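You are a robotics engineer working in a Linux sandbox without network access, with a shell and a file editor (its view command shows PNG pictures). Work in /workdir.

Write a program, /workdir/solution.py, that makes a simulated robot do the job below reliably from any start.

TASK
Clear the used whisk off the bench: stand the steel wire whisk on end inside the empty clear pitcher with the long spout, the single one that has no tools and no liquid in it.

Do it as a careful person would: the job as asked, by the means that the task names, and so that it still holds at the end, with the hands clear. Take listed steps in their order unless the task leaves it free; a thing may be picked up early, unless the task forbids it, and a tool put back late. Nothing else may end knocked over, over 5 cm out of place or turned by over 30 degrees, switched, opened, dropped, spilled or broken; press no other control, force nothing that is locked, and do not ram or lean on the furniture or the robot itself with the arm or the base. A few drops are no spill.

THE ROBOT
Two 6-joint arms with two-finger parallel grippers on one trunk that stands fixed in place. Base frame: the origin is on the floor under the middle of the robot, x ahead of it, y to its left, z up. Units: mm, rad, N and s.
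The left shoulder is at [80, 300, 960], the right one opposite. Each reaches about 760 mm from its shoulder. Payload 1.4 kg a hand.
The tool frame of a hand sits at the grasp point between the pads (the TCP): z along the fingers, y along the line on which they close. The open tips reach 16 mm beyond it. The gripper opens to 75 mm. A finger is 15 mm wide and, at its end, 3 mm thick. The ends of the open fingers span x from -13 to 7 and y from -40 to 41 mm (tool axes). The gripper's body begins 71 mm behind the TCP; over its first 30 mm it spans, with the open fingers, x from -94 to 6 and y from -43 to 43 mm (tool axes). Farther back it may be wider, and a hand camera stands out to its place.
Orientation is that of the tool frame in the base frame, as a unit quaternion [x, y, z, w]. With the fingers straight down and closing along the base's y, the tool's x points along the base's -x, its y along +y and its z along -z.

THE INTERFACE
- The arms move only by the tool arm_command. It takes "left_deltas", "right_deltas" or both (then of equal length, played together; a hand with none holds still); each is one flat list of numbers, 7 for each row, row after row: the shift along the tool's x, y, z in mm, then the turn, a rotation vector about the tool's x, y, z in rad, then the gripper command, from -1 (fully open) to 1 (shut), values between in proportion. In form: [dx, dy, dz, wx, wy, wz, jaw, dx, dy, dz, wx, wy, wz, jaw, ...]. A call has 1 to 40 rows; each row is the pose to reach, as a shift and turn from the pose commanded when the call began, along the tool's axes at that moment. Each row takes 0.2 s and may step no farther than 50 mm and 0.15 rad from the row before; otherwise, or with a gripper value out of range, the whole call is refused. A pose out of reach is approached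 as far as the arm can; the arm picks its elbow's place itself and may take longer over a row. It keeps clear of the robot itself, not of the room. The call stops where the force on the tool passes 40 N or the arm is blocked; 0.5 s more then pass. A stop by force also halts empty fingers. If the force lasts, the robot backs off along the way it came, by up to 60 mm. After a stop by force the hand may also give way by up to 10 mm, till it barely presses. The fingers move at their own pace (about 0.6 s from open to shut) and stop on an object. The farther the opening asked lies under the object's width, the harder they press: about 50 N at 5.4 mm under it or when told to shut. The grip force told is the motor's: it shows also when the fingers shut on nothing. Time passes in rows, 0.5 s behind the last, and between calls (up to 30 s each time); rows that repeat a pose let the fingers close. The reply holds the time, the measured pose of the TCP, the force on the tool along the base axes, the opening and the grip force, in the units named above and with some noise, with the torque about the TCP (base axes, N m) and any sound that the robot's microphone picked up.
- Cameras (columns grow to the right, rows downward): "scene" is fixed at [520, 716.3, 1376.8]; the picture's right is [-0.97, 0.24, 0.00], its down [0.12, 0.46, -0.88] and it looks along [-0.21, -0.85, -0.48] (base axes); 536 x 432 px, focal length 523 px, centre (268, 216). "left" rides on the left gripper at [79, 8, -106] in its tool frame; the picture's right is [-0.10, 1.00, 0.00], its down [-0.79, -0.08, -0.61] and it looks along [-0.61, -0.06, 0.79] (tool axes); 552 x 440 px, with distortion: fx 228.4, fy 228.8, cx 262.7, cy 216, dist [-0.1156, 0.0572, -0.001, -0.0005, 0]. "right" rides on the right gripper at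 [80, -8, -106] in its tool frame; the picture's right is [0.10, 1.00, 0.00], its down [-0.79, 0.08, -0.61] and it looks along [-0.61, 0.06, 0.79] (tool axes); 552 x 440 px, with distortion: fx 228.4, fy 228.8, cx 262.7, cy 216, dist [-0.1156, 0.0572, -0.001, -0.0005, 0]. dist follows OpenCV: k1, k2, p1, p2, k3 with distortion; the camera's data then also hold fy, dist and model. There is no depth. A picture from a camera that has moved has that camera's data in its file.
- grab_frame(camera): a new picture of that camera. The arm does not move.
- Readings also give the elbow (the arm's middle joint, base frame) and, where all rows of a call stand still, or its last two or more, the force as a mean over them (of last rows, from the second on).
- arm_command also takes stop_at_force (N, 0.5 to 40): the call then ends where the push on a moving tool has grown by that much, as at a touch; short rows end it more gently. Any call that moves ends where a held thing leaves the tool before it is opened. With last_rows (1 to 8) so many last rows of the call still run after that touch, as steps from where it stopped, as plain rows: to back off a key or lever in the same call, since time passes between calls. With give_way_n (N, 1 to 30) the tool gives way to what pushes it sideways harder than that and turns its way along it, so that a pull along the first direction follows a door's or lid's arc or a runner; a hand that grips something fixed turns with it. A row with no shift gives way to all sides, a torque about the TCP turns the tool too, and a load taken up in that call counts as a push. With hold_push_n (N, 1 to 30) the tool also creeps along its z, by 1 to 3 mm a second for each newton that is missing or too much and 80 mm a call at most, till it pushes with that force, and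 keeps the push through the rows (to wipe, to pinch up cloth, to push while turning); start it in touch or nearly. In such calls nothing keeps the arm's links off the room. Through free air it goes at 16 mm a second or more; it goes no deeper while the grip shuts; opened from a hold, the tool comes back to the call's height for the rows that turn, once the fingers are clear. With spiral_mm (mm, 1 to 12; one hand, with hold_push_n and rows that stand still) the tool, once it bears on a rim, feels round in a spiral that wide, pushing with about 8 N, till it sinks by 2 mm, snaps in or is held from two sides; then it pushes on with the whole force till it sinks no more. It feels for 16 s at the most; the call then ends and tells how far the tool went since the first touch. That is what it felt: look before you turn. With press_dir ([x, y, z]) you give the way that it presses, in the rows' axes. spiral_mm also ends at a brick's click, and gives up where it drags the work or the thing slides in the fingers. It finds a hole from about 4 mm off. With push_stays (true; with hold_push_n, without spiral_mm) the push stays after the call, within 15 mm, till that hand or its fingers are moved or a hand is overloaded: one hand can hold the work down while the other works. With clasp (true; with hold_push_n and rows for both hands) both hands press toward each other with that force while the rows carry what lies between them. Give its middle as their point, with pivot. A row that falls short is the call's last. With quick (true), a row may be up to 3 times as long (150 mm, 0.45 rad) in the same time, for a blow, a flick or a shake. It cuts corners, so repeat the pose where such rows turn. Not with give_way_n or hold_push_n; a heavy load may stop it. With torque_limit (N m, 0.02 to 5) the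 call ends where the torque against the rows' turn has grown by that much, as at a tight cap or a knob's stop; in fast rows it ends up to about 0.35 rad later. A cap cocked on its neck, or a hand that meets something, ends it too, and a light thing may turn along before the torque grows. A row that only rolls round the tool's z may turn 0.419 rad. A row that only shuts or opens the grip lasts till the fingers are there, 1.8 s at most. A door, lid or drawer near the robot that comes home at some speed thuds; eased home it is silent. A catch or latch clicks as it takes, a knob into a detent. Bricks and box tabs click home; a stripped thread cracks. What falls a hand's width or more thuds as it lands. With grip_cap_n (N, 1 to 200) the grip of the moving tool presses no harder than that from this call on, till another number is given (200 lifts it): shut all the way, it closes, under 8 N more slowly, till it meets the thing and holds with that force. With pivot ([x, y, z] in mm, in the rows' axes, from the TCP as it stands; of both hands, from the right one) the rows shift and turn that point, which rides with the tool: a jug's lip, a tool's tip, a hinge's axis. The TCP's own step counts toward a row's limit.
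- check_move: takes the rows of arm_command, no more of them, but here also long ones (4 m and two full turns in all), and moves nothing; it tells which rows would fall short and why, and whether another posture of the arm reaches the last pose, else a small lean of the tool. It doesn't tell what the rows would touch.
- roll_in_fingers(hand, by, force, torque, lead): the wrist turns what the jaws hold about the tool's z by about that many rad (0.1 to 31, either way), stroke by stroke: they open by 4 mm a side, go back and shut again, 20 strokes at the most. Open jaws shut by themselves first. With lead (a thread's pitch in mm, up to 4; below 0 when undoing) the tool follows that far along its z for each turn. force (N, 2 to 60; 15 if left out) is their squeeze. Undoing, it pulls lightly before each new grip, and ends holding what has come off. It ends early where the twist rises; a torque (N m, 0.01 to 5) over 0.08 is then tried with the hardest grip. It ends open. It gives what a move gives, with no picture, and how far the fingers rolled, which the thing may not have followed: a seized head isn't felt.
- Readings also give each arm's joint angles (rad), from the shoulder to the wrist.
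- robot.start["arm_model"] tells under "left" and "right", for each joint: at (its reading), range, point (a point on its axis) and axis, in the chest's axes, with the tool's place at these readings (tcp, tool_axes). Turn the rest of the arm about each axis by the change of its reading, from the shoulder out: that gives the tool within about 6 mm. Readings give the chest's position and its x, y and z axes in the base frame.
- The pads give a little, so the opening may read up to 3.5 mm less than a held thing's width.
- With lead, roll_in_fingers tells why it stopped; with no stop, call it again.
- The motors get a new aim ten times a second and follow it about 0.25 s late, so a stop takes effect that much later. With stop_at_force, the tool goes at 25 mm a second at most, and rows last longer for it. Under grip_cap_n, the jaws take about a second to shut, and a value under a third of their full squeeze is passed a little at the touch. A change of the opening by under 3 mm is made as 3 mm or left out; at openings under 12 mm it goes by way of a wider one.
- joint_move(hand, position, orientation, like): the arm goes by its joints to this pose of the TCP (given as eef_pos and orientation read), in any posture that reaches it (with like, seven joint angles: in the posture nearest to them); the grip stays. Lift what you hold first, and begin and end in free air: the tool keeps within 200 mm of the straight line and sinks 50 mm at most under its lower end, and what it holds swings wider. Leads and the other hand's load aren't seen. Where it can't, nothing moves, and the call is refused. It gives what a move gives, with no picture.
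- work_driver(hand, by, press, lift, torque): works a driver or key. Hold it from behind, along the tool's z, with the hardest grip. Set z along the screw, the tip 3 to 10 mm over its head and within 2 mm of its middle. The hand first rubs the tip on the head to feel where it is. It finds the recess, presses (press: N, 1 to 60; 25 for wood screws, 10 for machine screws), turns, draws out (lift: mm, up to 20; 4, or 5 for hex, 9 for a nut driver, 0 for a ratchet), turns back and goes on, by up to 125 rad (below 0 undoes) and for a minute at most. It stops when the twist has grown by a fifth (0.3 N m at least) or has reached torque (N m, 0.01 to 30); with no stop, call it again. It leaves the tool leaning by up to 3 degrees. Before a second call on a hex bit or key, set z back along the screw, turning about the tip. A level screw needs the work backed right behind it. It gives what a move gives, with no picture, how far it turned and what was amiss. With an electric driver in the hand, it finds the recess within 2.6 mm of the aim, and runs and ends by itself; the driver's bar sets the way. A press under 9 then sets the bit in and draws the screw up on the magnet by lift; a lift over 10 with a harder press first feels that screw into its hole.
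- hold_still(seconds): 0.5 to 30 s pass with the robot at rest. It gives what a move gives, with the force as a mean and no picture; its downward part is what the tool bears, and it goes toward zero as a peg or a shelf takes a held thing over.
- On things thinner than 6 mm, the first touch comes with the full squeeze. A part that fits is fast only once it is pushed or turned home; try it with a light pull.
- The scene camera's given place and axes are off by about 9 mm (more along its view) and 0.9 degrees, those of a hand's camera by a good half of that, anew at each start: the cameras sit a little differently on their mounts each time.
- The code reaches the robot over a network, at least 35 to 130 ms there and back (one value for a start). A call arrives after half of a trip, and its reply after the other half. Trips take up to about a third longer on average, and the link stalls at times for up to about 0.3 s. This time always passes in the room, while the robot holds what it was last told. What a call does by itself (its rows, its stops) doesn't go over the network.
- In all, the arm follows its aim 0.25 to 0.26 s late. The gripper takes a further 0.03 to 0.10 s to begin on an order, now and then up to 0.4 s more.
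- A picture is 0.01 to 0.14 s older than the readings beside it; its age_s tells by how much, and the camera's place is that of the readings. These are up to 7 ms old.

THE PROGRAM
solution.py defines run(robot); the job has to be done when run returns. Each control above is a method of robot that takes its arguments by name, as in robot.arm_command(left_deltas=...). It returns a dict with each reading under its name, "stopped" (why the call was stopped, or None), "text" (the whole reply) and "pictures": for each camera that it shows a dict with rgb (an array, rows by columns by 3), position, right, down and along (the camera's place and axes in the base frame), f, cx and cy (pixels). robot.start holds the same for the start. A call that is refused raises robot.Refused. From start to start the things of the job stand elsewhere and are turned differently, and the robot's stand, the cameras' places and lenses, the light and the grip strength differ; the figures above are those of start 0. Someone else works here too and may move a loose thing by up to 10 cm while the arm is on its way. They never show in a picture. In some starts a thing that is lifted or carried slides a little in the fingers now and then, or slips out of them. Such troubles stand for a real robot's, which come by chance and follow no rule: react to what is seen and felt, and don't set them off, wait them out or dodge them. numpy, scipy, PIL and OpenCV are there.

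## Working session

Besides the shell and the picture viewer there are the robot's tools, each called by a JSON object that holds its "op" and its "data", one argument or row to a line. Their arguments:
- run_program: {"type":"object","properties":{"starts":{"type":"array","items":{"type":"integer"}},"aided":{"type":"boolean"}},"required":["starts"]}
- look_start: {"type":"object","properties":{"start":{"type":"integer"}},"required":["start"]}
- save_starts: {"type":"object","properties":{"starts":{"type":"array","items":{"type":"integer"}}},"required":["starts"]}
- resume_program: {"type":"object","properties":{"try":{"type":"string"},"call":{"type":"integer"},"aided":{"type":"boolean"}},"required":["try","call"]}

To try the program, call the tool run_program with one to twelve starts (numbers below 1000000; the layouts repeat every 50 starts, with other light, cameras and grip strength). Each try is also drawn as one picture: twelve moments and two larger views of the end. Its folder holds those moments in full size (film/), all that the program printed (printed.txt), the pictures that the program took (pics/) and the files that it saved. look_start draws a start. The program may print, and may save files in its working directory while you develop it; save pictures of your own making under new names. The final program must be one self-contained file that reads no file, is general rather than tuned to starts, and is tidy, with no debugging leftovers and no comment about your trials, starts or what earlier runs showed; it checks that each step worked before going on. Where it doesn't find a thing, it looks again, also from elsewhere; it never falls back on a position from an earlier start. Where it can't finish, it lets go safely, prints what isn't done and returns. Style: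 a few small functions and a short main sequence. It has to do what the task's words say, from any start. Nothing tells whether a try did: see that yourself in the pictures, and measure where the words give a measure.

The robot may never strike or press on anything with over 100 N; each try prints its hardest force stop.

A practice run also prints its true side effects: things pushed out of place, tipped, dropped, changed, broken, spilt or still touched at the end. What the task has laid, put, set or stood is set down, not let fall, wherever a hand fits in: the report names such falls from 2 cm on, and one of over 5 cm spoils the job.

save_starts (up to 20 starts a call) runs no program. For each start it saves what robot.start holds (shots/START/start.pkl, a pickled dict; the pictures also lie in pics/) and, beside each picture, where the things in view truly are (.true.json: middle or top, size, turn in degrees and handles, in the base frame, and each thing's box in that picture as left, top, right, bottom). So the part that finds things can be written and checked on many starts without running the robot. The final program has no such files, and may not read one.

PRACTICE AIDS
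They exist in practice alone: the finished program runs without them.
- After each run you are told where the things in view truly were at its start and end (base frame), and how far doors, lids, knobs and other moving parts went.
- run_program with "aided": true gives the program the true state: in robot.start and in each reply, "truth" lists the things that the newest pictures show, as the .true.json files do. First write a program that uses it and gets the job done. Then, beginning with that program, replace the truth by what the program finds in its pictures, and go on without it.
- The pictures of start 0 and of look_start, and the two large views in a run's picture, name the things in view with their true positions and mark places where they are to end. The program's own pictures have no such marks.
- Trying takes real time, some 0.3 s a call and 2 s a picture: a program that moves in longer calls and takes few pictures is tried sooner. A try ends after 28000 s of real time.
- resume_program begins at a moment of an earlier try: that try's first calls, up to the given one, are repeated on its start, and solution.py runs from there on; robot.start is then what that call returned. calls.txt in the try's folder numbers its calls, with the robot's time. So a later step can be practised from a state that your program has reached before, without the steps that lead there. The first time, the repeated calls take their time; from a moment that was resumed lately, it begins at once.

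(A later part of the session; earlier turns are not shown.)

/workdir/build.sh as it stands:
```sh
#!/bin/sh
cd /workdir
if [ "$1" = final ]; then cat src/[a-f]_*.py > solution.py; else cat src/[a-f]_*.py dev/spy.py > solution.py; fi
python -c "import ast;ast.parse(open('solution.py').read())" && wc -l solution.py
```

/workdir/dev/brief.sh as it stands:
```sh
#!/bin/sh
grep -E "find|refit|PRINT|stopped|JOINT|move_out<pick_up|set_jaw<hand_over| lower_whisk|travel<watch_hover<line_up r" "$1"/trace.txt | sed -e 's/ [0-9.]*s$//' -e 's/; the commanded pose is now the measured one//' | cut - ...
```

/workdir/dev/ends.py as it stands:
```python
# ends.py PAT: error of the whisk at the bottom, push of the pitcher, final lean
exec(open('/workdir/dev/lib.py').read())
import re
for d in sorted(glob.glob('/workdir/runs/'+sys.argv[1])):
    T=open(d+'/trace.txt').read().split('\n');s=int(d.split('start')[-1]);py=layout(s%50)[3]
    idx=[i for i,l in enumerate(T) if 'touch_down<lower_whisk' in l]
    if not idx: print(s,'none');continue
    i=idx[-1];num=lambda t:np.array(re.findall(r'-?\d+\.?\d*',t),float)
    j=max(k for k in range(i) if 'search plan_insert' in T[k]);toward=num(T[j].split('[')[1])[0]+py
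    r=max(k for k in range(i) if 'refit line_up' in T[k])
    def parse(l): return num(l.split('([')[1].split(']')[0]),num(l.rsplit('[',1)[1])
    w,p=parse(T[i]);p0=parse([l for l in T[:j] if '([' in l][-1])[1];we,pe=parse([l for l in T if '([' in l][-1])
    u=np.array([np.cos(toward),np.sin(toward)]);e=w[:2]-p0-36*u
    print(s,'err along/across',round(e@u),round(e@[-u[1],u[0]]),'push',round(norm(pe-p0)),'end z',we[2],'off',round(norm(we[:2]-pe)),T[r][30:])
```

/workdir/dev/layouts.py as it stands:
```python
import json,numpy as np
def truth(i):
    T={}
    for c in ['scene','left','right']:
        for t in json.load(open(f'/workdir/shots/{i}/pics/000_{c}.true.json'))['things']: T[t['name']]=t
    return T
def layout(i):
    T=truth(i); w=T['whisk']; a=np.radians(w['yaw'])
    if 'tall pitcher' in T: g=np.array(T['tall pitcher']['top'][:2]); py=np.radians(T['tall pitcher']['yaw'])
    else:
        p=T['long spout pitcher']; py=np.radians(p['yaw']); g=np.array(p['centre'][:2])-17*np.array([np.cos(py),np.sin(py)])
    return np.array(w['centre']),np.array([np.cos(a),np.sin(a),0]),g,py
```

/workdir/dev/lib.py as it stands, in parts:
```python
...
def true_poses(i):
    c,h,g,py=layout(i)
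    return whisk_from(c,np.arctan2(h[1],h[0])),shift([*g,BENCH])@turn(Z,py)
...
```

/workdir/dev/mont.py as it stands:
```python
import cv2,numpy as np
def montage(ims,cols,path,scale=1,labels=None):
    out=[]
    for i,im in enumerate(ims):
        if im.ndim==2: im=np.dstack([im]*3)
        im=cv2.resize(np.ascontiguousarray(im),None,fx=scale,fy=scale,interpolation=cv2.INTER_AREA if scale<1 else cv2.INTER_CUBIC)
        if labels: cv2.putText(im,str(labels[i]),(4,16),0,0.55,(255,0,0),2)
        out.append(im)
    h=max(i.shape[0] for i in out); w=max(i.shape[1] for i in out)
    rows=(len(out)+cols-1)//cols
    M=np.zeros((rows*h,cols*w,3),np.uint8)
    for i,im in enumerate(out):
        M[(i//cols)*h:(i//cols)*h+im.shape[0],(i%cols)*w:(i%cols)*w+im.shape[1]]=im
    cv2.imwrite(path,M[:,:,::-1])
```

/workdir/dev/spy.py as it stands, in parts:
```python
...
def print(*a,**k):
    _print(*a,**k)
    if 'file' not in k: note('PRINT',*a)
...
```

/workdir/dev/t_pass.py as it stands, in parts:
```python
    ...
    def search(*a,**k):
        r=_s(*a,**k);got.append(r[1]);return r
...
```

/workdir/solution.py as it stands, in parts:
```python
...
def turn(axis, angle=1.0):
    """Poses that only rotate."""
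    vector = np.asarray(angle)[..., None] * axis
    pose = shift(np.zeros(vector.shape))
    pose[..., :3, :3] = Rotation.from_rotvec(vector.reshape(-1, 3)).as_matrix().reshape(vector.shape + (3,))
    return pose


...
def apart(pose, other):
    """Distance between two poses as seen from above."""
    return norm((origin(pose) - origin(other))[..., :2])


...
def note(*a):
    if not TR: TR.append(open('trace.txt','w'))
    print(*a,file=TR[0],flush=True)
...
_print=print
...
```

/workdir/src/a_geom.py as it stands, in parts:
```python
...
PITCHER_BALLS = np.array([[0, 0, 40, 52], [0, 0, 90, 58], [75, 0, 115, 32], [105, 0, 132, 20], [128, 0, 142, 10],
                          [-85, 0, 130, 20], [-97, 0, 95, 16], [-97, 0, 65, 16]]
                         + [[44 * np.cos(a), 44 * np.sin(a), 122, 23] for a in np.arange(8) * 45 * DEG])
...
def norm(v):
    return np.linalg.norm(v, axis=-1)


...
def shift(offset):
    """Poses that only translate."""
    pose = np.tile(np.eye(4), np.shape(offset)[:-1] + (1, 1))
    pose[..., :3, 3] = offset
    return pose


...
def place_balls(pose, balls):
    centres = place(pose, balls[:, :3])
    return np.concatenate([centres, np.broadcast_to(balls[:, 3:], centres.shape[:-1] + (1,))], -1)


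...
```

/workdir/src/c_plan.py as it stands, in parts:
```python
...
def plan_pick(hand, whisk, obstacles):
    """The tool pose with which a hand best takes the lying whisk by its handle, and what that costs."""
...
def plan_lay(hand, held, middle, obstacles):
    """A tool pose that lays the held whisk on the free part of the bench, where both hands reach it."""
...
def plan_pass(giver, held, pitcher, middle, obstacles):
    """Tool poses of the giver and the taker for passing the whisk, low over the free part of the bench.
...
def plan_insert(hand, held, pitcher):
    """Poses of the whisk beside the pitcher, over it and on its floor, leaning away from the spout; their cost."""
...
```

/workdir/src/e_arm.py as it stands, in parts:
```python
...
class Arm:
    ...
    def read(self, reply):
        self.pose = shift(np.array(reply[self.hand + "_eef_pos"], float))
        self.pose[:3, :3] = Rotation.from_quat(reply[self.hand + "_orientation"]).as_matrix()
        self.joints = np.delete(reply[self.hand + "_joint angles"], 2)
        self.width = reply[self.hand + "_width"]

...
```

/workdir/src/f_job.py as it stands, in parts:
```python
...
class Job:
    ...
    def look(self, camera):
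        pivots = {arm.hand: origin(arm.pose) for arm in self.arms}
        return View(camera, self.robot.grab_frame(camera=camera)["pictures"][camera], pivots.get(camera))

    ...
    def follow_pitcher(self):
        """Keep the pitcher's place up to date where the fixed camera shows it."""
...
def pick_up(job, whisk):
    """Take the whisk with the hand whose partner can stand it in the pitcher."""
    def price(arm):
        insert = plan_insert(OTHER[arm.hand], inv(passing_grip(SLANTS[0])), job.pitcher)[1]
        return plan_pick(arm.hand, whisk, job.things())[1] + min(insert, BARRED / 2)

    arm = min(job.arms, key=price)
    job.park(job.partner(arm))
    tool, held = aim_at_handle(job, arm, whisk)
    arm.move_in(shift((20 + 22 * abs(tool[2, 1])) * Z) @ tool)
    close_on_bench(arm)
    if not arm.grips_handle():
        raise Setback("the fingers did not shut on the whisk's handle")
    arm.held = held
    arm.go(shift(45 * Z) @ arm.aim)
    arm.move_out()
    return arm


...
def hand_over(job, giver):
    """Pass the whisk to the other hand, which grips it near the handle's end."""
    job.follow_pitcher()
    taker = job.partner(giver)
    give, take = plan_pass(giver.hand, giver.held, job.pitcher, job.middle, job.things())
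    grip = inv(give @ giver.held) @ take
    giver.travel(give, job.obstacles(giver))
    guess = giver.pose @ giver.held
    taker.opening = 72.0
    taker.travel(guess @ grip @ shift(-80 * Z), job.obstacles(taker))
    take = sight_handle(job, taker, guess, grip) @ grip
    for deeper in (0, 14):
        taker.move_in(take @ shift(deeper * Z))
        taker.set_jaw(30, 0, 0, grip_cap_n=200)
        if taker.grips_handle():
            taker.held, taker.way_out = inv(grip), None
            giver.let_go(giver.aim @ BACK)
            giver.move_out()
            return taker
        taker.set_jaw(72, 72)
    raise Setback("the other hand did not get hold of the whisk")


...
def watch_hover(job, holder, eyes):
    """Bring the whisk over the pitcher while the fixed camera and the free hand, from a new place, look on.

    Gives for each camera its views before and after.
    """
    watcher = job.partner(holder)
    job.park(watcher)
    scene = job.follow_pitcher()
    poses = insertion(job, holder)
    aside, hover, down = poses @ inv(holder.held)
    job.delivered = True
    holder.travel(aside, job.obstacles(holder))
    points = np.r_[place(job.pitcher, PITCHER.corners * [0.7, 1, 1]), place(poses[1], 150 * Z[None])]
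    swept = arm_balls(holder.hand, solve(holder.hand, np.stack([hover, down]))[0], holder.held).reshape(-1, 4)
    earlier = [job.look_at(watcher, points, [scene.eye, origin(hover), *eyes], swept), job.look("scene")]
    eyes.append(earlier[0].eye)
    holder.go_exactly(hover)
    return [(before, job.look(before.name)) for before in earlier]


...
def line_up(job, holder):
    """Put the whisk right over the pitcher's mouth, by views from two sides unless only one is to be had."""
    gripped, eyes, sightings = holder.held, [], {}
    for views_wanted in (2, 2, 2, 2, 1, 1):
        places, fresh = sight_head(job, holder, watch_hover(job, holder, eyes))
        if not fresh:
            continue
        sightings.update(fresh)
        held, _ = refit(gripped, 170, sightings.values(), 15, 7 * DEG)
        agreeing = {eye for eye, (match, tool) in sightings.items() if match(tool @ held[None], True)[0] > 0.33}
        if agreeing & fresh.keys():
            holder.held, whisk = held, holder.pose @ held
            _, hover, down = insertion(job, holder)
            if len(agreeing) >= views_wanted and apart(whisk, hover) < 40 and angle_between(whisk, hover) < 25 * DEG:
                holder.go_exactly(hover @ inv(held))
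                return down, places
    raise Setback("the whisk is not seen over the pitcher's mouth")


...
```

View /workdir/runs/018_start206/film.png

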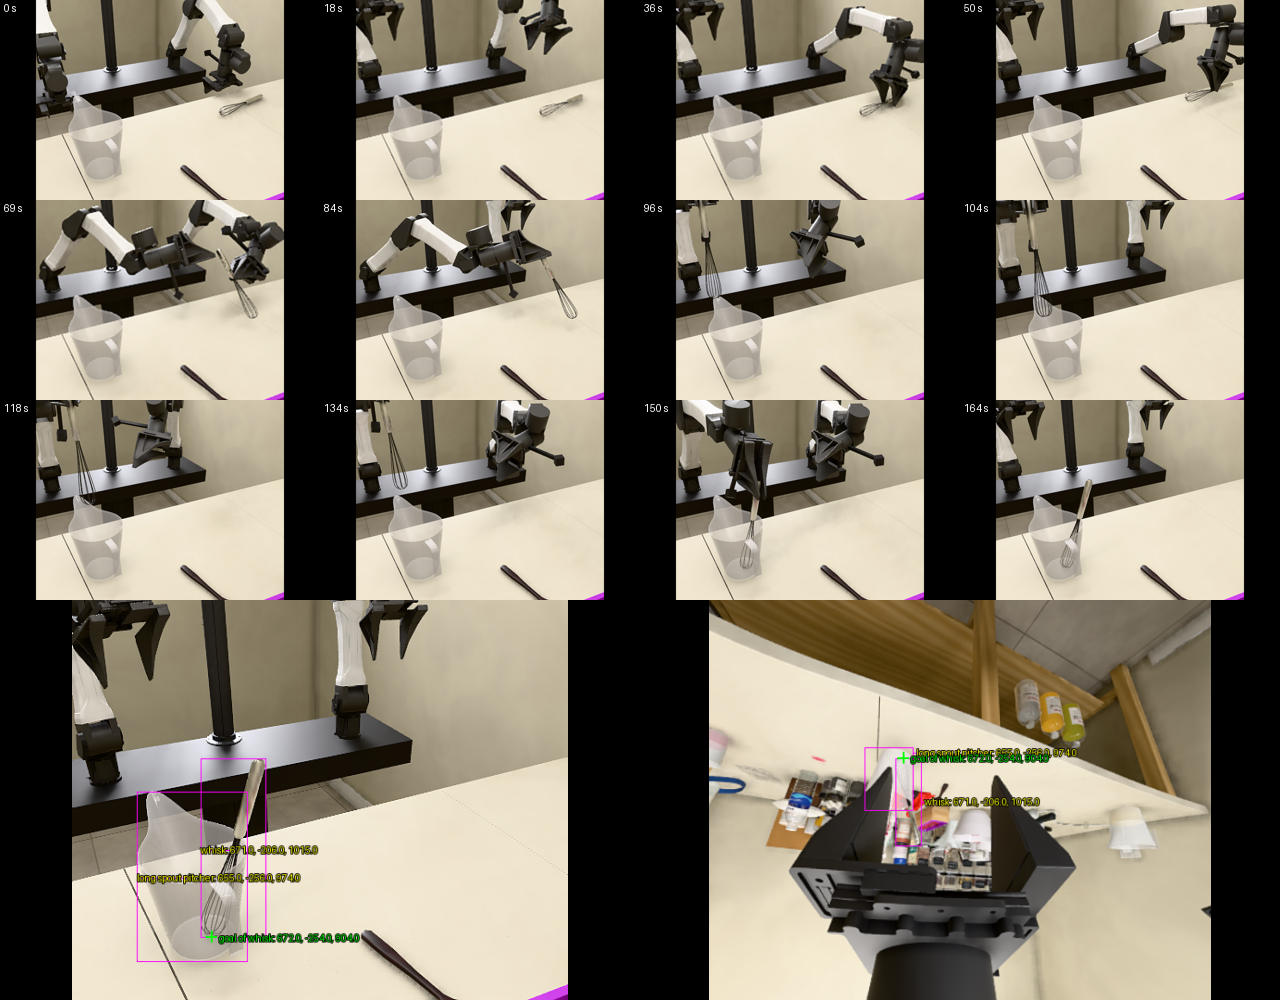

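```bash
cd /workdir; cat > dev/t_moved.py <<'EOF'
exec(open('/workdir/dev/lib.py').read())
import re
n=0
for d in sorted(glob.glob('/workdir/runs/01[1-9]*')):
    try: T=open(d+'/trace.txt').read().split('\n')
    except Exception: continue
    n+=1;pw=pp=None;prev=''
    for l in T:
        m=re.search(r'\(\[([-\d., ]+)\], ([-\d.]+)\)',l)
        if not m: continue
        w=np.array(m.group(1).split(','),float);g=re.findall(r'\[([^\[\]]*)\]',l[m.end():]);p=np.array(g[-1].split(),float) if g else None
        if p is not None and len(p)!=2: p=None
        if pw is not None and pw[2]<915 and w[2]<915 and norm(w-pw)>12: print(d[-14:],'whisk',pw,w,l[:60])
        if pp is not None and p is not None and norm(p-pp)>12: print(d[-14:],'pitcher',pp,p,l[:60])
        pw=w;pp=p if p is not None else pp
print(n,'runs')
EOF
python dev/t_moved.py | cut -c1-170 | head -40
python - <<'EOF'
exec(open('/workdir/dev/lib.py').read())
W,P=true_poses(0)
things=np.r_[np.array([[850,y,1000,110] for y in range(-600,601,100)]),place_balls(P,PITCHER_BALLS)]
for name,f in [('pass far',lambda:plan_pass('left',shift([900,0,0]),P,540,things)),
               ('insert far',lambda:plan_insert('left',np.eye(4),shift([1500,0,900]))[1]),
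               ('lay',lambda:plan_lay('left',shift([900,0,0]),540,things)),
               ('pick far',lambda:plan_pick('left',shift([900,0,0])@W,things)[1])]:
    try: print(name,f())
    except Setback as e: print(name,'Setback',e)
EOF
```

```text
ns/011_start21 whisk [456. 230. 912.] [445. 239. 912.] 39.3 pick_up l [467. 268. 913.] F [-4.  0.  6.] w 13.4  ([44
ns/011_start26 whisk [449. 410. 912.] [437. 405. 912.] 46.3 pick_up l [424. 438. 913.] F [ 1. -0.  7.] w 13.3  ([43
ns/011_start27 whisk [505. 256. 912.] [492. 251. 912.] 100.8 pick_up l [483. 281. 916.] F [-4.  1.  6.] w 13.1  ([4
ns/011_start28 whisk [514. 224. 912.] [500. 217. 912.] 45.7 pick_up l [525. 177. 920.] F [ 2. -1.  8.] w 13.4  ([50
ns/012_start35 whisk [463.  27. 912.] [449.  25. 912.] 28.8 pick_up l [448.  58. 917.] F [ 2. -1.  6.] w 13.3  ([44
ns/013_start38 whisk [591.  90. 912.] [581. 105. 912.] 25.4 travel<park<park l [ 292.  247. 1144.] F [ 1. -2.  1.] 
ns/013_start38 whisk [581. 105. 912.] [562. 115. 912.] 43.3 travel<park<park l [ 290.  251. 1141.] F [ 1. -2.  2.] 
ns/013_start38 whisk [563. 115. 912.] [551. 118. 912.] 60.6 travel<park<park l [ 292.  250. 1143.] F [1. 0. 4.] w 6
ns/013_start39 whisk [430. 102. 912.] [417. 100. 911.] 36.5 move_out<pick_up l [414.  91. 987.] F [-0.  0.  0.] w 0
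ns/013_start39 whisk [416. 102. 911.] [406.  93. 911.] 71.0 move_out<pick_up l [390.  80. 980.] F [-0. -0. -0.] w 0
ns/013_start39 whisk [406.  93. 911.] [410.  78. 911.] 99.3 pick_up l [381.  66. 917.] F [ 0. -1.  5.] w 13.6  ([41
ns/013_start42 whisk [384. 198. 912.] [402. 202. 912.] 29.4 pick_up l [394. 229. 920.] F [-1.  1.  4.] w 13.2  ([40
ns/013_start42 pitcher [524. -75.] [503. -84.] 95.9 go_exactly<move_in<stand_whisk r [ 576.  -90. 1089.] F 
ns/013_start42 pitcher [503. -84.] [484. -94.] 98.6 move_out<step_back r [ 491.  -97. 1289.] F [-3. -2. -8.
ns/013_start43 whisk [406. 158. 912.] [398. 170. 912.] 29.7 pick_up l [367. 140. 916.] F [-0.  2.  7.] w 13.6  ([39
ns/013_start44 whisk [618. 151. 912.] [594. 163. 912.] 53.3 travel<park<park l [ 291.  249. 1141.] F [ 2. -1.  2.] 
ns/013_start48 pitcher [ 533. -161.] [ 520. -166.] 82.9 go_exactly<move_in<stand_whisk r [ 568. -197. 1097.] F 
ns/013_start48 pitcher [ 520. -166.] [ 459. -174.] 87.2 move_out<step_back r [ 488. -171. 1276.] F [-2. -1. -7.
s/016_start126 pitcher [458.  55.] [431.  -5.] 123.9 go_exactly<move_in<stand_whisk r [ 422.    7. 1162.] F
s/016_start126 pitcher [428. -14.] [537. -64.] 133.2 set_jaw<let_go<stand_whisk r [ 427.    9. 1130.] F [-1
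68 runs
pass far (array([[  -0.533,    0.139,    0.834,  507.99 ],
       [  -0.834,    0.079,   -0.546,  143.489],
       [  -0.142,   -0.987,    0.074, 1113.741],
       [   0.   ,    0.   ,    0.   ,    1.   ]]), array([[  -0.746,    0.338,   -0.574,  193.626],
       [   0.666,    0.401,   -0.629, -726.53 ],
       [   0.018,   -0.852,   -0.524,  995.695],
       [   0.   ,    0.   ,    0.   ,    1.   ]]))
insert far 112408.89142173236
lay Setback no clear pose within reach to lay the whisk down
pick far 92805.87172193886
```

```bash
cd /workdir; python - <<'EOF'
def sub(f,a,b):
    s=open(f).read(); assert s.count(a)==1,(f,a,s.count(a)); open(f,'w').write(s.replace(a,b))
sub('src/f_job.py','''    arm = min(job.arms, key=price)
''','''    job.follow_pitcher()
    arm = min(job.arms, key=price)
''')
EOF
cat > dev/moved.py <<'EOF'
_survey,_hand_over=survey,hand_over;DONE=set()
CASE=int(abs(0))
def survey(job):
    global CASE
    w=_survey(job)
    if 'w' not in DONE:
        DONE.add('w');CASE=int(abs(TRUE['w']['centre'][1]))%4
        d=[[0,-100,0],[60,0,0],[35,35,0],[0,70,0]][CASE];note('FAKE whisk',d);_print('belief about the whisk put off by',d)
        return shift(np.array(d,float))@w
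    return w
def hand_over(job,giver):
    r=_hand_over(job,giver)
    if 'p' not in DONE:
        DONE.add('p');d=[[0,-100,0],[70,70,0],[-100,0,0],[0,100,0]][CASE];note('FAKE pitcher',d);_print('belief about the pitcher put off by',d)
        job.pitcher=shift(np.array(d,float))@job.pitcher@turn(Z,0.5)
    return r
EOF
./build.sh; cat dev/moved.py >> solution.py
```

```text
1095 solution.py
```

{"op": "run_program", "data": {
  "starts": [200,202,203,204,205,208],
  "aided": true
}}

```text
start 200: the program ran to its end; ended at 138 s after 98 calls; force stops 0; side effects: none; picture: runs/019_start200/film.png
truly, at the start (base frame, mm): whisk middle [501.0, 196.0, 912.0], turned -75.0 degrees; tall pitcher top [493.0, -110.0, 904.0], turned 100.0 degrees; colour cup middle [650.0, -510.0, 939.0], turned -90.0 degrees; long spout pitcher middle [490.0, -93.0, 974.0], turned 100.0 degrees
truly, at the end (base frame, mm): whisk middle [473.0, -153.0, 1014.0], turned -130.0 degrees; tall pitcher top [493.0, -110.0, 904.0], turned 100.0 degrees; long spout pitcher middle [490.0, -93.0, 974.0], turned 100.0 degrees
truly, parts that move: blender button slides from 0 (shut) to 2 (open) mm: -0 at the start, -0 to -0 on the way, -0 at the end; scoop release wire turns from 0 (shut) to 2 (open) degrees: -0 at the start, -0 to -0 on the way, -0 at the end
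belief about the whisk put off by [0, -100, 0]
Setback: the whisk's handle is not under the hand
belief about the pitcher put off by [0, -100, 0]
The whisk stands in the pitcher.

start 202: the program ran to its end; ended at 200 s after 139 calls; force stops 0; side effects: none; picture: runs/019_start202/film.png
truly, at the start (base frame, mm): whisk middle [474.0, 155.0, 912.0], turned 154.0 degrees; tall pitcher top [522.0, -95.0, 904.0], turned 41.0 degrees; colour cup middle [650.0, -560.0, 939.0], turned -90.0 degrees
truly, at the end (base frame, mm): whisk middle [478.0, -112.0, 1015.0], turned -158.0 degrees; tall pitcher top [522.0, -95.0, 904.0], turned 41.0 degrees; long spout pitcher middle [535.0, -84.0, 974.0], turned 41.0 degrees
truly, parts that move: blender button slides from 0 (shut) to 2 (open) mm: -0 at the start, -0 to -0 on the way, -0 at the end; scoop release wire turns from 0 (shut) to 2 (open) degrees: -0 at the start, -0 to -0 on the way, -0 at the end
belief about the whisk put off by [0, 70, 0]
Setback: the whisk's handle is not under the hand
Setback: the whisk left the left hand
belief about the pitcher put off by [0, 100, 0]
The whisk stands in the pitcher.

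start 203: the program ran to its end; ended at 217 s after 147 calls; force stops 0; side effects: none; picture: runs/019_start203/film.png
truly, at the start (base frame, mm): whisk middle [549.0, 247.0, 912.0], turned 45.0 degrees; tall pitcher top [560.0, -50.0, 904.0], turned 0.0 degrees; colour cup middle [650.0, -560.0, 939.0], turned -90.0 degrees; long spout pitcher middle [577.0, -50.0, 974.0], turned 0.0 degrees
truly, at the end (base frame, mm): whisk middle [519.0, -65.0, 1013.0], turned -169.0 degrees; tall pitcher top [560.0, -50.0, 904.0], turned 0.0 degrees; long spout pitcher middle [577.0, -50.0, 974.0], turned 0.0 degrees
truly, parts that move: blender button slides from 0 (shut) to 2 (open) mm: -0 at the start, -0 to -0 on the way, -0 at the end; thermometer button slides from 0 (shut) to 2 (open) mm: -0 at the start, -0 to -0 on the way, -0 at the end; scoop release wire turns from 0 (shut) to 2 (open) degrees: -0 at the start, -0 to -0 on the way, -0 at the end
belief about the whisk put off by [0, 70, 0]
belief about the pitcher put off by [0, 100, 0]
The whisk stands in the pitcher.

start 204: the program ran to its end; ended at 152 s after 110 calls; force stops 0; side effects: none; picture: runs/019_start204/film.png
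truly, at the start (base frame, mm): whisk middle [580.0, 166.0, 912.0], turned -15.0 degrees; tall pitcher top [560.0, -100.0, 904.0], turned 0.0 degrees
truly, at the end (base frame, mm): whisk middle [512.0, -101.0, 1015.0], turned -174.0 degrees; tall pitcher top [560.0, -100.0, 904.0], turned 0.0 degrees; long spout pitcher middle [577.0, -100.0, 974.0], turned 0.0 degrees
truly, parts that move: blender button slides from 0 (shut) to 2 (open) mm: -0 at the start, -0 to -0 on the way, -0 at the end; thermometer button slides from 0 (shut) to 2 (open) mm: -0 at the start, -0 to -0 on the way, -0 at the end; scoop release wire turns from 0 (shut) to 2 (open) degrees: -0 at the start, -0 to -0 on the way, -0 at the end
belief about the whisk put off by [35, 35, 0]
belief about the pitcher put off by [-100, 0, 0]
The whisk stands in the pitcher.

start 205: the program ran to its end; ended at 210 s after 139 calls; force stops 0; side effects: none; picture: runs/019_start205/film.png
truly, at the start (base frame, mm): whisk middle [475.0, 115.0, 912.0], turned 52.0 degrees; tall pitcher top [560.0, -250.0, 904.0], turned 0.0 degrees; batter jug middle [465.0, 620.0, 980.0], turned -70.0 degrees; long spout pitcher middle [577.0, -250.0, 974.0], turned 0.0 degrees; infrared thermometer middle [710.0, 390.0, 916.0], turned -78.0 degrees
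truly, at the end (base frame, mm): whisk middle [515.0, -252.0, 1013.0], turned -176.0 degrees; tall pitcher top [559.0, -250.0, 904.0], turned 0.0 degrees; long spout pitcher middle [576.0, -250.0, 974.0], turned 0.0 degrees; batter jug middle [465.0, 620.0, 980.0], turned -70.0 degrees
truly, parts that move: blender button slides from 0 (shut) to 2 (open) mm: -0 at the start, -0 to -0 on the way, -0 at the end; thermometer button slides from 0 (shut) to 2 (open) mm: -0 at the start, -0 to -0 on the way, -0 at the end
belief about the whisk put off by [0, 70, 0]
Setback: the whisk's handle is not under the hand
Setback: the whisk left the left hand
belief about the pitcher put off by [0, 100, 0]
The whisk stands in the pitcher.

start 208: the program ran to its end; ended at 148 s after 104 calls; force stops 0; side effects: none; picture: runs/019_start208/film.png
truly, at the start (base frame, mm): whisk middle [558.0, 346.0, 912.0], turned -2.0 degrees; tall pitcher top [568.0, -59.0, 904.0], turned -99.0 degrees; colour cup middle [650.0, -460.0, 939.0], turned -90.0 degrees; black spatula middle [709.0, 197.0, 905.0], turned 11.0 degrees
truly, at the end (base frame, mm): whisk middle [576.0, -9.0, 1017.0], turned 92.0 degrees; tall pitcher top [569.0, -59.0, 904.0], turned -99.0 degrees; long spout pitcher middle [566.0, -75.0, 974.0], turned -99.0 degrees
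truly, parts that move: scoop release wire turns from 0 (shut) to 2 (open) degrees: -0 at the start, -0 to -0 on the way, -0 at the end; blender button slides from 0 (shut) to 2 (open) mm: -0 at the start, -0 to -0 on the way, -0 at the end; thermometer button slides from 0 (shut) to 2 (open) mm: -0 at the start, -0 to -0 on the way, -0 at the end
belief about the whisk put off by [35, 35, 0]
belief about the pitcher put off by [-100, 0, 0]
The whisk stands in the pitcher.
```

```bash
cd /workdir; dev/brief.sh runs/019_start203 | cut -c1-140 | sed -n 5,60p; python dev/ends.py '019*' | cut -c1-150
```

```text
  find #3 left whisk 0.78 err [-5. -1.] -1
  find #4 scene pitcher 0.86 err [-10.   2.] 0
  refit aim_at_handle near_match [5] 0.62 [0.82] shift [ -2.  45. -49.] tilt [ 3. -0.]
  refit aim_at_handle near_match [6] 0.77 [0.78] shift [  7.   3. -12.] tilt [2. 2.]
48.0 move_out<pick_up l [543. 247. 979.] F [-7.  1. -5.] w 13.0  ([531.0, 233.0, 977.0], 45.0) [ 3.  2. 15.] [560. -50.]
  find #7 scene pitcher 0.86 err [-10.   2.] 0
  refit sight_handle handle_match [8] 0.63 [0.66] shift [-0. -0. 29.] tilt [3. 0.]
  refit sight_handle handle_match [9] 0.73 [0.76] shift [ 0. -2. 33.] tilt [3. 1.]
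  refit sight_handle handle_match [10] 0.67 [0.7] shift [-3. -2. 31.] tilt [2. 4.]
70.0 set_jaw<hand_over<hand_over r [ 560.  135. 1198.] F [-4. -2.  0.] w 12.2  ([542.0, 180.0, 1115.0], -88.0)  [560. -50.]
  find #11 scene pitcher 0.26 err [55. 53.] 175
83.3 travel<watch_hover<line_up r [ 445.  -24. 1287.] F [ 1. -0.  2.] w 12.2  ([441.0, -16.0, 1194.0], -127.0) [12.  9. -3.] [560. -50.]
  find #14 left pitcher 0.49 err [-4. -4.] 29
  find #15 scene pitcher 0.53 err [-6.  0.] 11
  refit line_up head_match [14, 15] 1.01 [0.71 0.62] shift [ 54. -51. -22.] tilt [-15.   2.]
  find #16 scene pitcher 0.59 err [-6.  0.] 0
99.7 travel<watch_hover<line_up r [ 423. -158. 1316.] F [2. 2. 1.] w 12.2  ([421.0, -172.0, 1225.0], 144.0) [-48.  62.  36.] [560. -50.]
  find #19 left pitcher 0.53 err [9. 3.] 1
  find #20 scene pitcher 0.86 err [-10.   2.] 0
  refit line_up head_match [14, 15, 19] 1.03 [0.73 0.59 0.03] shift [ 55. -52. -21.] tilt [-16.   3.]
  find #21 scene pitcher 0.87 err [-10.   2.] 0
118.9 travel<watch_hover<line_up r [ 422. -158. 1318.] F [4. 2. 5.] w 12.2  ([420.0, -174.0, 1228.0], 141.0) [-50.  63.  37.] [560. -50.]
  find #24 left pitcher 0.71 err [-0.  4.] -6
  find #25 scene pitcher 0.86 err [-10.   2.] 0
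  refit line_up head_match [14, 15, 19, 24] 1.01 [ 0.74  0.59  0.03 -0.02] shift [ 55. -52. -21.] tilt [-17.   3.]
  find #26 scene pitcher 0.86 err [-11.   3.] 0
138.8 travel<watch_hover<line_up r [ 420. -159. 1321.] F [-3. -1. -4.] w 12.2  ([419.0, -173.0, 1231.0], 144.0) [-49.  63.  37.] [560. -50.]
  find #29 left pitcher 0.49 err [10.  3.] 1
  find #30 scene pitcher 0.87 err [-12.   3.] 0
  refit line_up head_match [14, 15, 19, 24, 29] 1.11 [-0.09  0.11 -0.11  0.97  0.26] shift [21. 19. -8.] tilt [-1. -3.]
  find #31 scene pitcher 0.85 err [-11.   2.] 0
158.6 travel<watch_hover<line_up r [ 424. -159. 1321.] F [ 0. -1. -1.] w 12.2  ([422.0, -175.0, 1231.0], 144.0) [-50.  63.  37.] [560. -50.]
  find #34 left pitcher 0.61 err [8. 0.] -7
  find #35 scene pitcher 0.85 err [-11.   2.] 0
  refit line_up head_match [14, 15, 19, 24, 29, 34] 1.71 [-0.1   0.09 -0.01  0.84  0.18  0.75] shift [18. 20. -1.] tilt [-6. -2.]
  find #36 scene pitcher 0.86 err [-11.   2.] 0
178.1 travel<watch_hover<line_up r [ 474. -106. 1297.] F [5. 1. 5.] w 12.2  ([474.0, -107.0, 1205.0], -164.0) [-13. -11.   0.] [560. -50.]
  find #39 left pitcher 0.75 err [2. 3.] 1
  find #40 scene pitcher 0.66 err [-10.   2.] 0
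  refit line_up head_match [14, 15, 19, 24, 29, 34, 39] 2.12 [-0.16  0.03 -0.02  0.84  0.28  0.71  0.48] shift [15. 24.  3.] tilt [-7.  1.]
look #41 left lower_whisk [ 341.   11. 1316.]
  find #41 left pitcher 0.54 err [0. 4.] 0
look #42 scene lower_whisk [ 150.  156. 1883.]
  find #42 scene pitcher 0.31 err [-81. -71.] 149
  find #43 scene pitcher 0.77 err [-10.   2.] 0
PRINT The whisk stands in the pitcher.
200 err along/across -2 -6 push 0 end z 1014.0 off 47 , 20] 1.60 [0.55 1.07] shift [10. -2. -8.] tilt [-4. -4.]
202 err along/across -1 2 push 0 end z 1015.0 off 47 , 28] 1.60 [0.72 0.9 ] shift [-2. 15. 11.] tilt [-2.  1.]
203 err along/across -13 4 push 0 end z 1013.0 off 44 , 15, 19, 24, 29, 34, 39] 2.12 [-0.16  0.03 -0.02  0.84  0.28  0.71  0.48] shift [15. 24.  3.] t
204 err along/across 1 -3 push 0 end z 1015.0 off 48 , 20] 1.75 [0.87 0.93] shift [ -2. -32.  -8.] tilt [ 2. -0.]
205 err along/across -8 6 push 1 end z 1013.0 off 44 , 28] 1.51 [0.79 0.8 ] shift [ 4. 23. 26.] tilt [ 2. 12.]
208 err along/across 11 -7 push 1 end z 1017.0 off 49 , 20] 1.60 [0.78 0.84] shift [-11.  -9. -10.] tilt [1. 1.]
```

```bash
cd /workdir; python - <<'EOF'
def sub(f,a,b):
    s=open(f).read(); assert s.count(a)==1,(f,a,s.count(a)); open(f,'w').write(s.replace(a,b))
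f='src/f_job.py'
sub(f,'''*eyes], swept), job.look("scene")]''','''*eyes], swept), job.follow_pitcher()]''')
sub(f,'''    gripped, eyes, sightings = holder.held, [], {}
''','''    gripped, pitcher, eyes, sightings = holder.held, job.pitcher, [], {}
''')
sub(f,'''        if not fresh:
''','''        if apart(pitcher, job.pitcher) > 30:
            holder.held, pitcher, sightings = gripped, job.pitcher, {}
        if not fresh:
''')
EOF
./build.sh; cat dev/moved.py >> solution.py; awk 'length>120{print FILENAME": "FNR": "length}' src/*.py; python -m pyflakes <(cat src/[a-f]_*.py) 2>&1 | head
```

```text
1097 solution.py
src/b_cam.py: 18: 124
src/c_plan.py: 187: 121
src/d_see.py: 124: 121
src/d_see.py: 169: 123
src/f_job.py: 64: 128
src/f_job.py: 225: 121
python3.13: No module named pyflakes
```

{"op": "run_program", "data": {
  "starts": [203,253,207,210],
  "aided": true
}}

```text
start 203: the program ran to its end; ended at 162 s after 115 calls; force stops 0; side effects: none; picture: runs/020_start203/film.png
truly, at the start (base frame, mm): whisk middle [549.0, 247.0, 912.0], turned 45.0 degrees; tall pitcher top [560.0, -50.0, 904.0], turned 0.0 degrees; colour cup middle [650.0, -560.0, 939.0], turned -90.0 degrees; long spout pitcher middle [577.0, -50.0, 974.0], turned 0.0 degrees
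truly, at the end (base frame, mm): whisk middle [513.0, -59.0, 1016.0], turned -165.0 degrees; tall pitcher top [560.0, -50.0, 904.0], turned 0.0 degrees; long spout pitcher middle [577.0, -50.0, 974.0], turned 0.0 degrees
truly, parts that move: blender button slides from 0 (shut) to 2 (open) mm: -0 at the start, -0 to -0 on the way, -0 at the end; thermometer button slides from 0 (shut) to 2 (open) mm: -0 at the start, -0 to -0 on the way, -0 at the end; scoop release wire turns from 0 (shut) to 2 (open) degrees: -0 at the start, -0 to -0 on the way, -0 at the end
belief about the whisk put off by [0, 70, 0]
Setback: the whisk's handle is not under the hand
belief about the pitcher put off by [0, 100, 0]
The whisk stands in the pitcher.

start 253: the program ran to its end; ended at 148 s after 109 calls; force stops 0; side effects: none; picture: runs/020_start253/film.png
truly, at the start (base frame, mm): whisk middle [549.0, 247.0, 912.0], turned 45.0 degrees; tall pitcher top [560.0, -50.0, 904.0], turned 0.0 degrees; colour cup middle [650.0, -560.0, 939.0], turned -90.0 degrees; long spout pitcher middle [577.0, -50.0, 974.0], turned 0.0 degrees
truly, at the end (base frame, mm): whisk middle [517.0, -63.0, 1014.0], turned -168.0 degrees; tall pitcher top [560.0, -50.0, 904.0], turned 0.0 degrees; long spout pitcher middle [577.0, -50.0, 974.0], turned 0.0 degrees
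truly, parts that move: blender button slides from 0 (shut) to 2 (open) mm: -0 at the start, -0 to -0 on the way, -0 at the end; thermometer button slides from 0 (shut) to 2 (open) mm: -0 at the start, -0 to -0 on the way, -0 at the end; scoop release wire turns from 0 (shut) to 2 (open) degrees: -0 at the start, -0 to -0 on the way, -0 at the end
belief about the whisk put off by [0, 70, 0]
belief about the pitcher put off by [0, 100, 0]
The whisk stands in the pitcher.

start 207: the program ran to its end; ended at 142 s after 104 calls; force stops 0; side effects: none; picture: runs/020_start207/film.png
truly, at the start (base frame, mm): whisk middle [455.0, 177.0, 912.0], turned 166.0 degrees; tall pitcher top [560.0, 0.0, 904.0], turned 0.0 degrees; long spout pitcher middle [577.0, 0.0, 974.0], turned 0.0 degrees; colour cup middle [650.0, -510.0, 939.0], turned -90.0 degrees
truly, at the end (base frame, mm): whisk middle [522.0, -29.0, 1015.0], turned -147.0 degrees; tall pitcher top [560.0, 0.0, 904.0], turned 0.0 degrees; long spout pitcher middle [577.0, 0.0, 974.0], turned 0.0 degrees
truly, parts that move: scoop release wire turns from 0 (shut) to 2 (open) degrees: -0 at the start, -0 to -0 on the way, -0 at the end; blender button slides from 0 (shut) to 2 (open) mm: -0 at the start, -0 to -0 on the way, -0 at the end
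belief about the whisk put off by [60, 0, 0]
belief about the pitcher put off by [70, 70, 0]
The whisk stands in the pitcher.

start 210: the program ran to its end; ended at 126 s after 88 calls; force stops 0; side effects: none; picture: runs/020_start210/film.png
truly, at the start (base frame, mm): whisk middle [431.0, 197.0, 912.0], turned 126.0 degrees; tall pitcher top [560.0, -50.0, 904.0], turned 0.0 degrees; long spout pitcher middle [577.0, -50.0, 974.0], turned 0.0 degrees
truly, at the end (base frame, mm): whisk middle [514.0, -55.0, 1014.0], turned -173.0 degrees; tall pitcher top [560.0, -50.0, 904.0], turned 0.0 degrees; long spout pitcher middle [577.0, -50.0, 974.0], turned 0.0 degrees
truly, parts that move: scoop release wire turns from 0 (shut) to 2 (open) degrees: -0 at the start, -0 to -0 on the way, -0 at the end
belief about the whisk put off by [60, 0, 0]
belief about the pitcher put off by [70, 70, 0]
The whisk stands in the pitcher.
```

```bash
cd /workdir && ls && cat build.sh && wc -l src/*.py && awk 'length>120{print FILENAME": "FNR": "length}' src/*.py
```

```text
build.sh
dev
old
pics
runs
shots
solution.py
src
start0
trace.txt
view
#!/bin/sh
cd /workdir
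if [ "$1" = final ]; then cat src/[a-f]_*.py > solution.py; else cat src/[a-f]_*.py dev/spy.py > solution.py; fi
python -c "import ast;ast.parse(open('solution.py').read())" && wc -l solution.py
  144 src/a_geom.py
   19 src/b_cam.py
  213 src/c_plan.py
  215 src/d_see.py
  108 src/e_arm.py
  334 src/f_job.py
 1033 total
src/b_cam.py: 18: 124
src/c_plan.py: 187: 121
src/d_see.py: 124: 121
src/d_see.py: 169: 123
src/f_job.py: 64: 128
src/f_job.py: 225: 121
```

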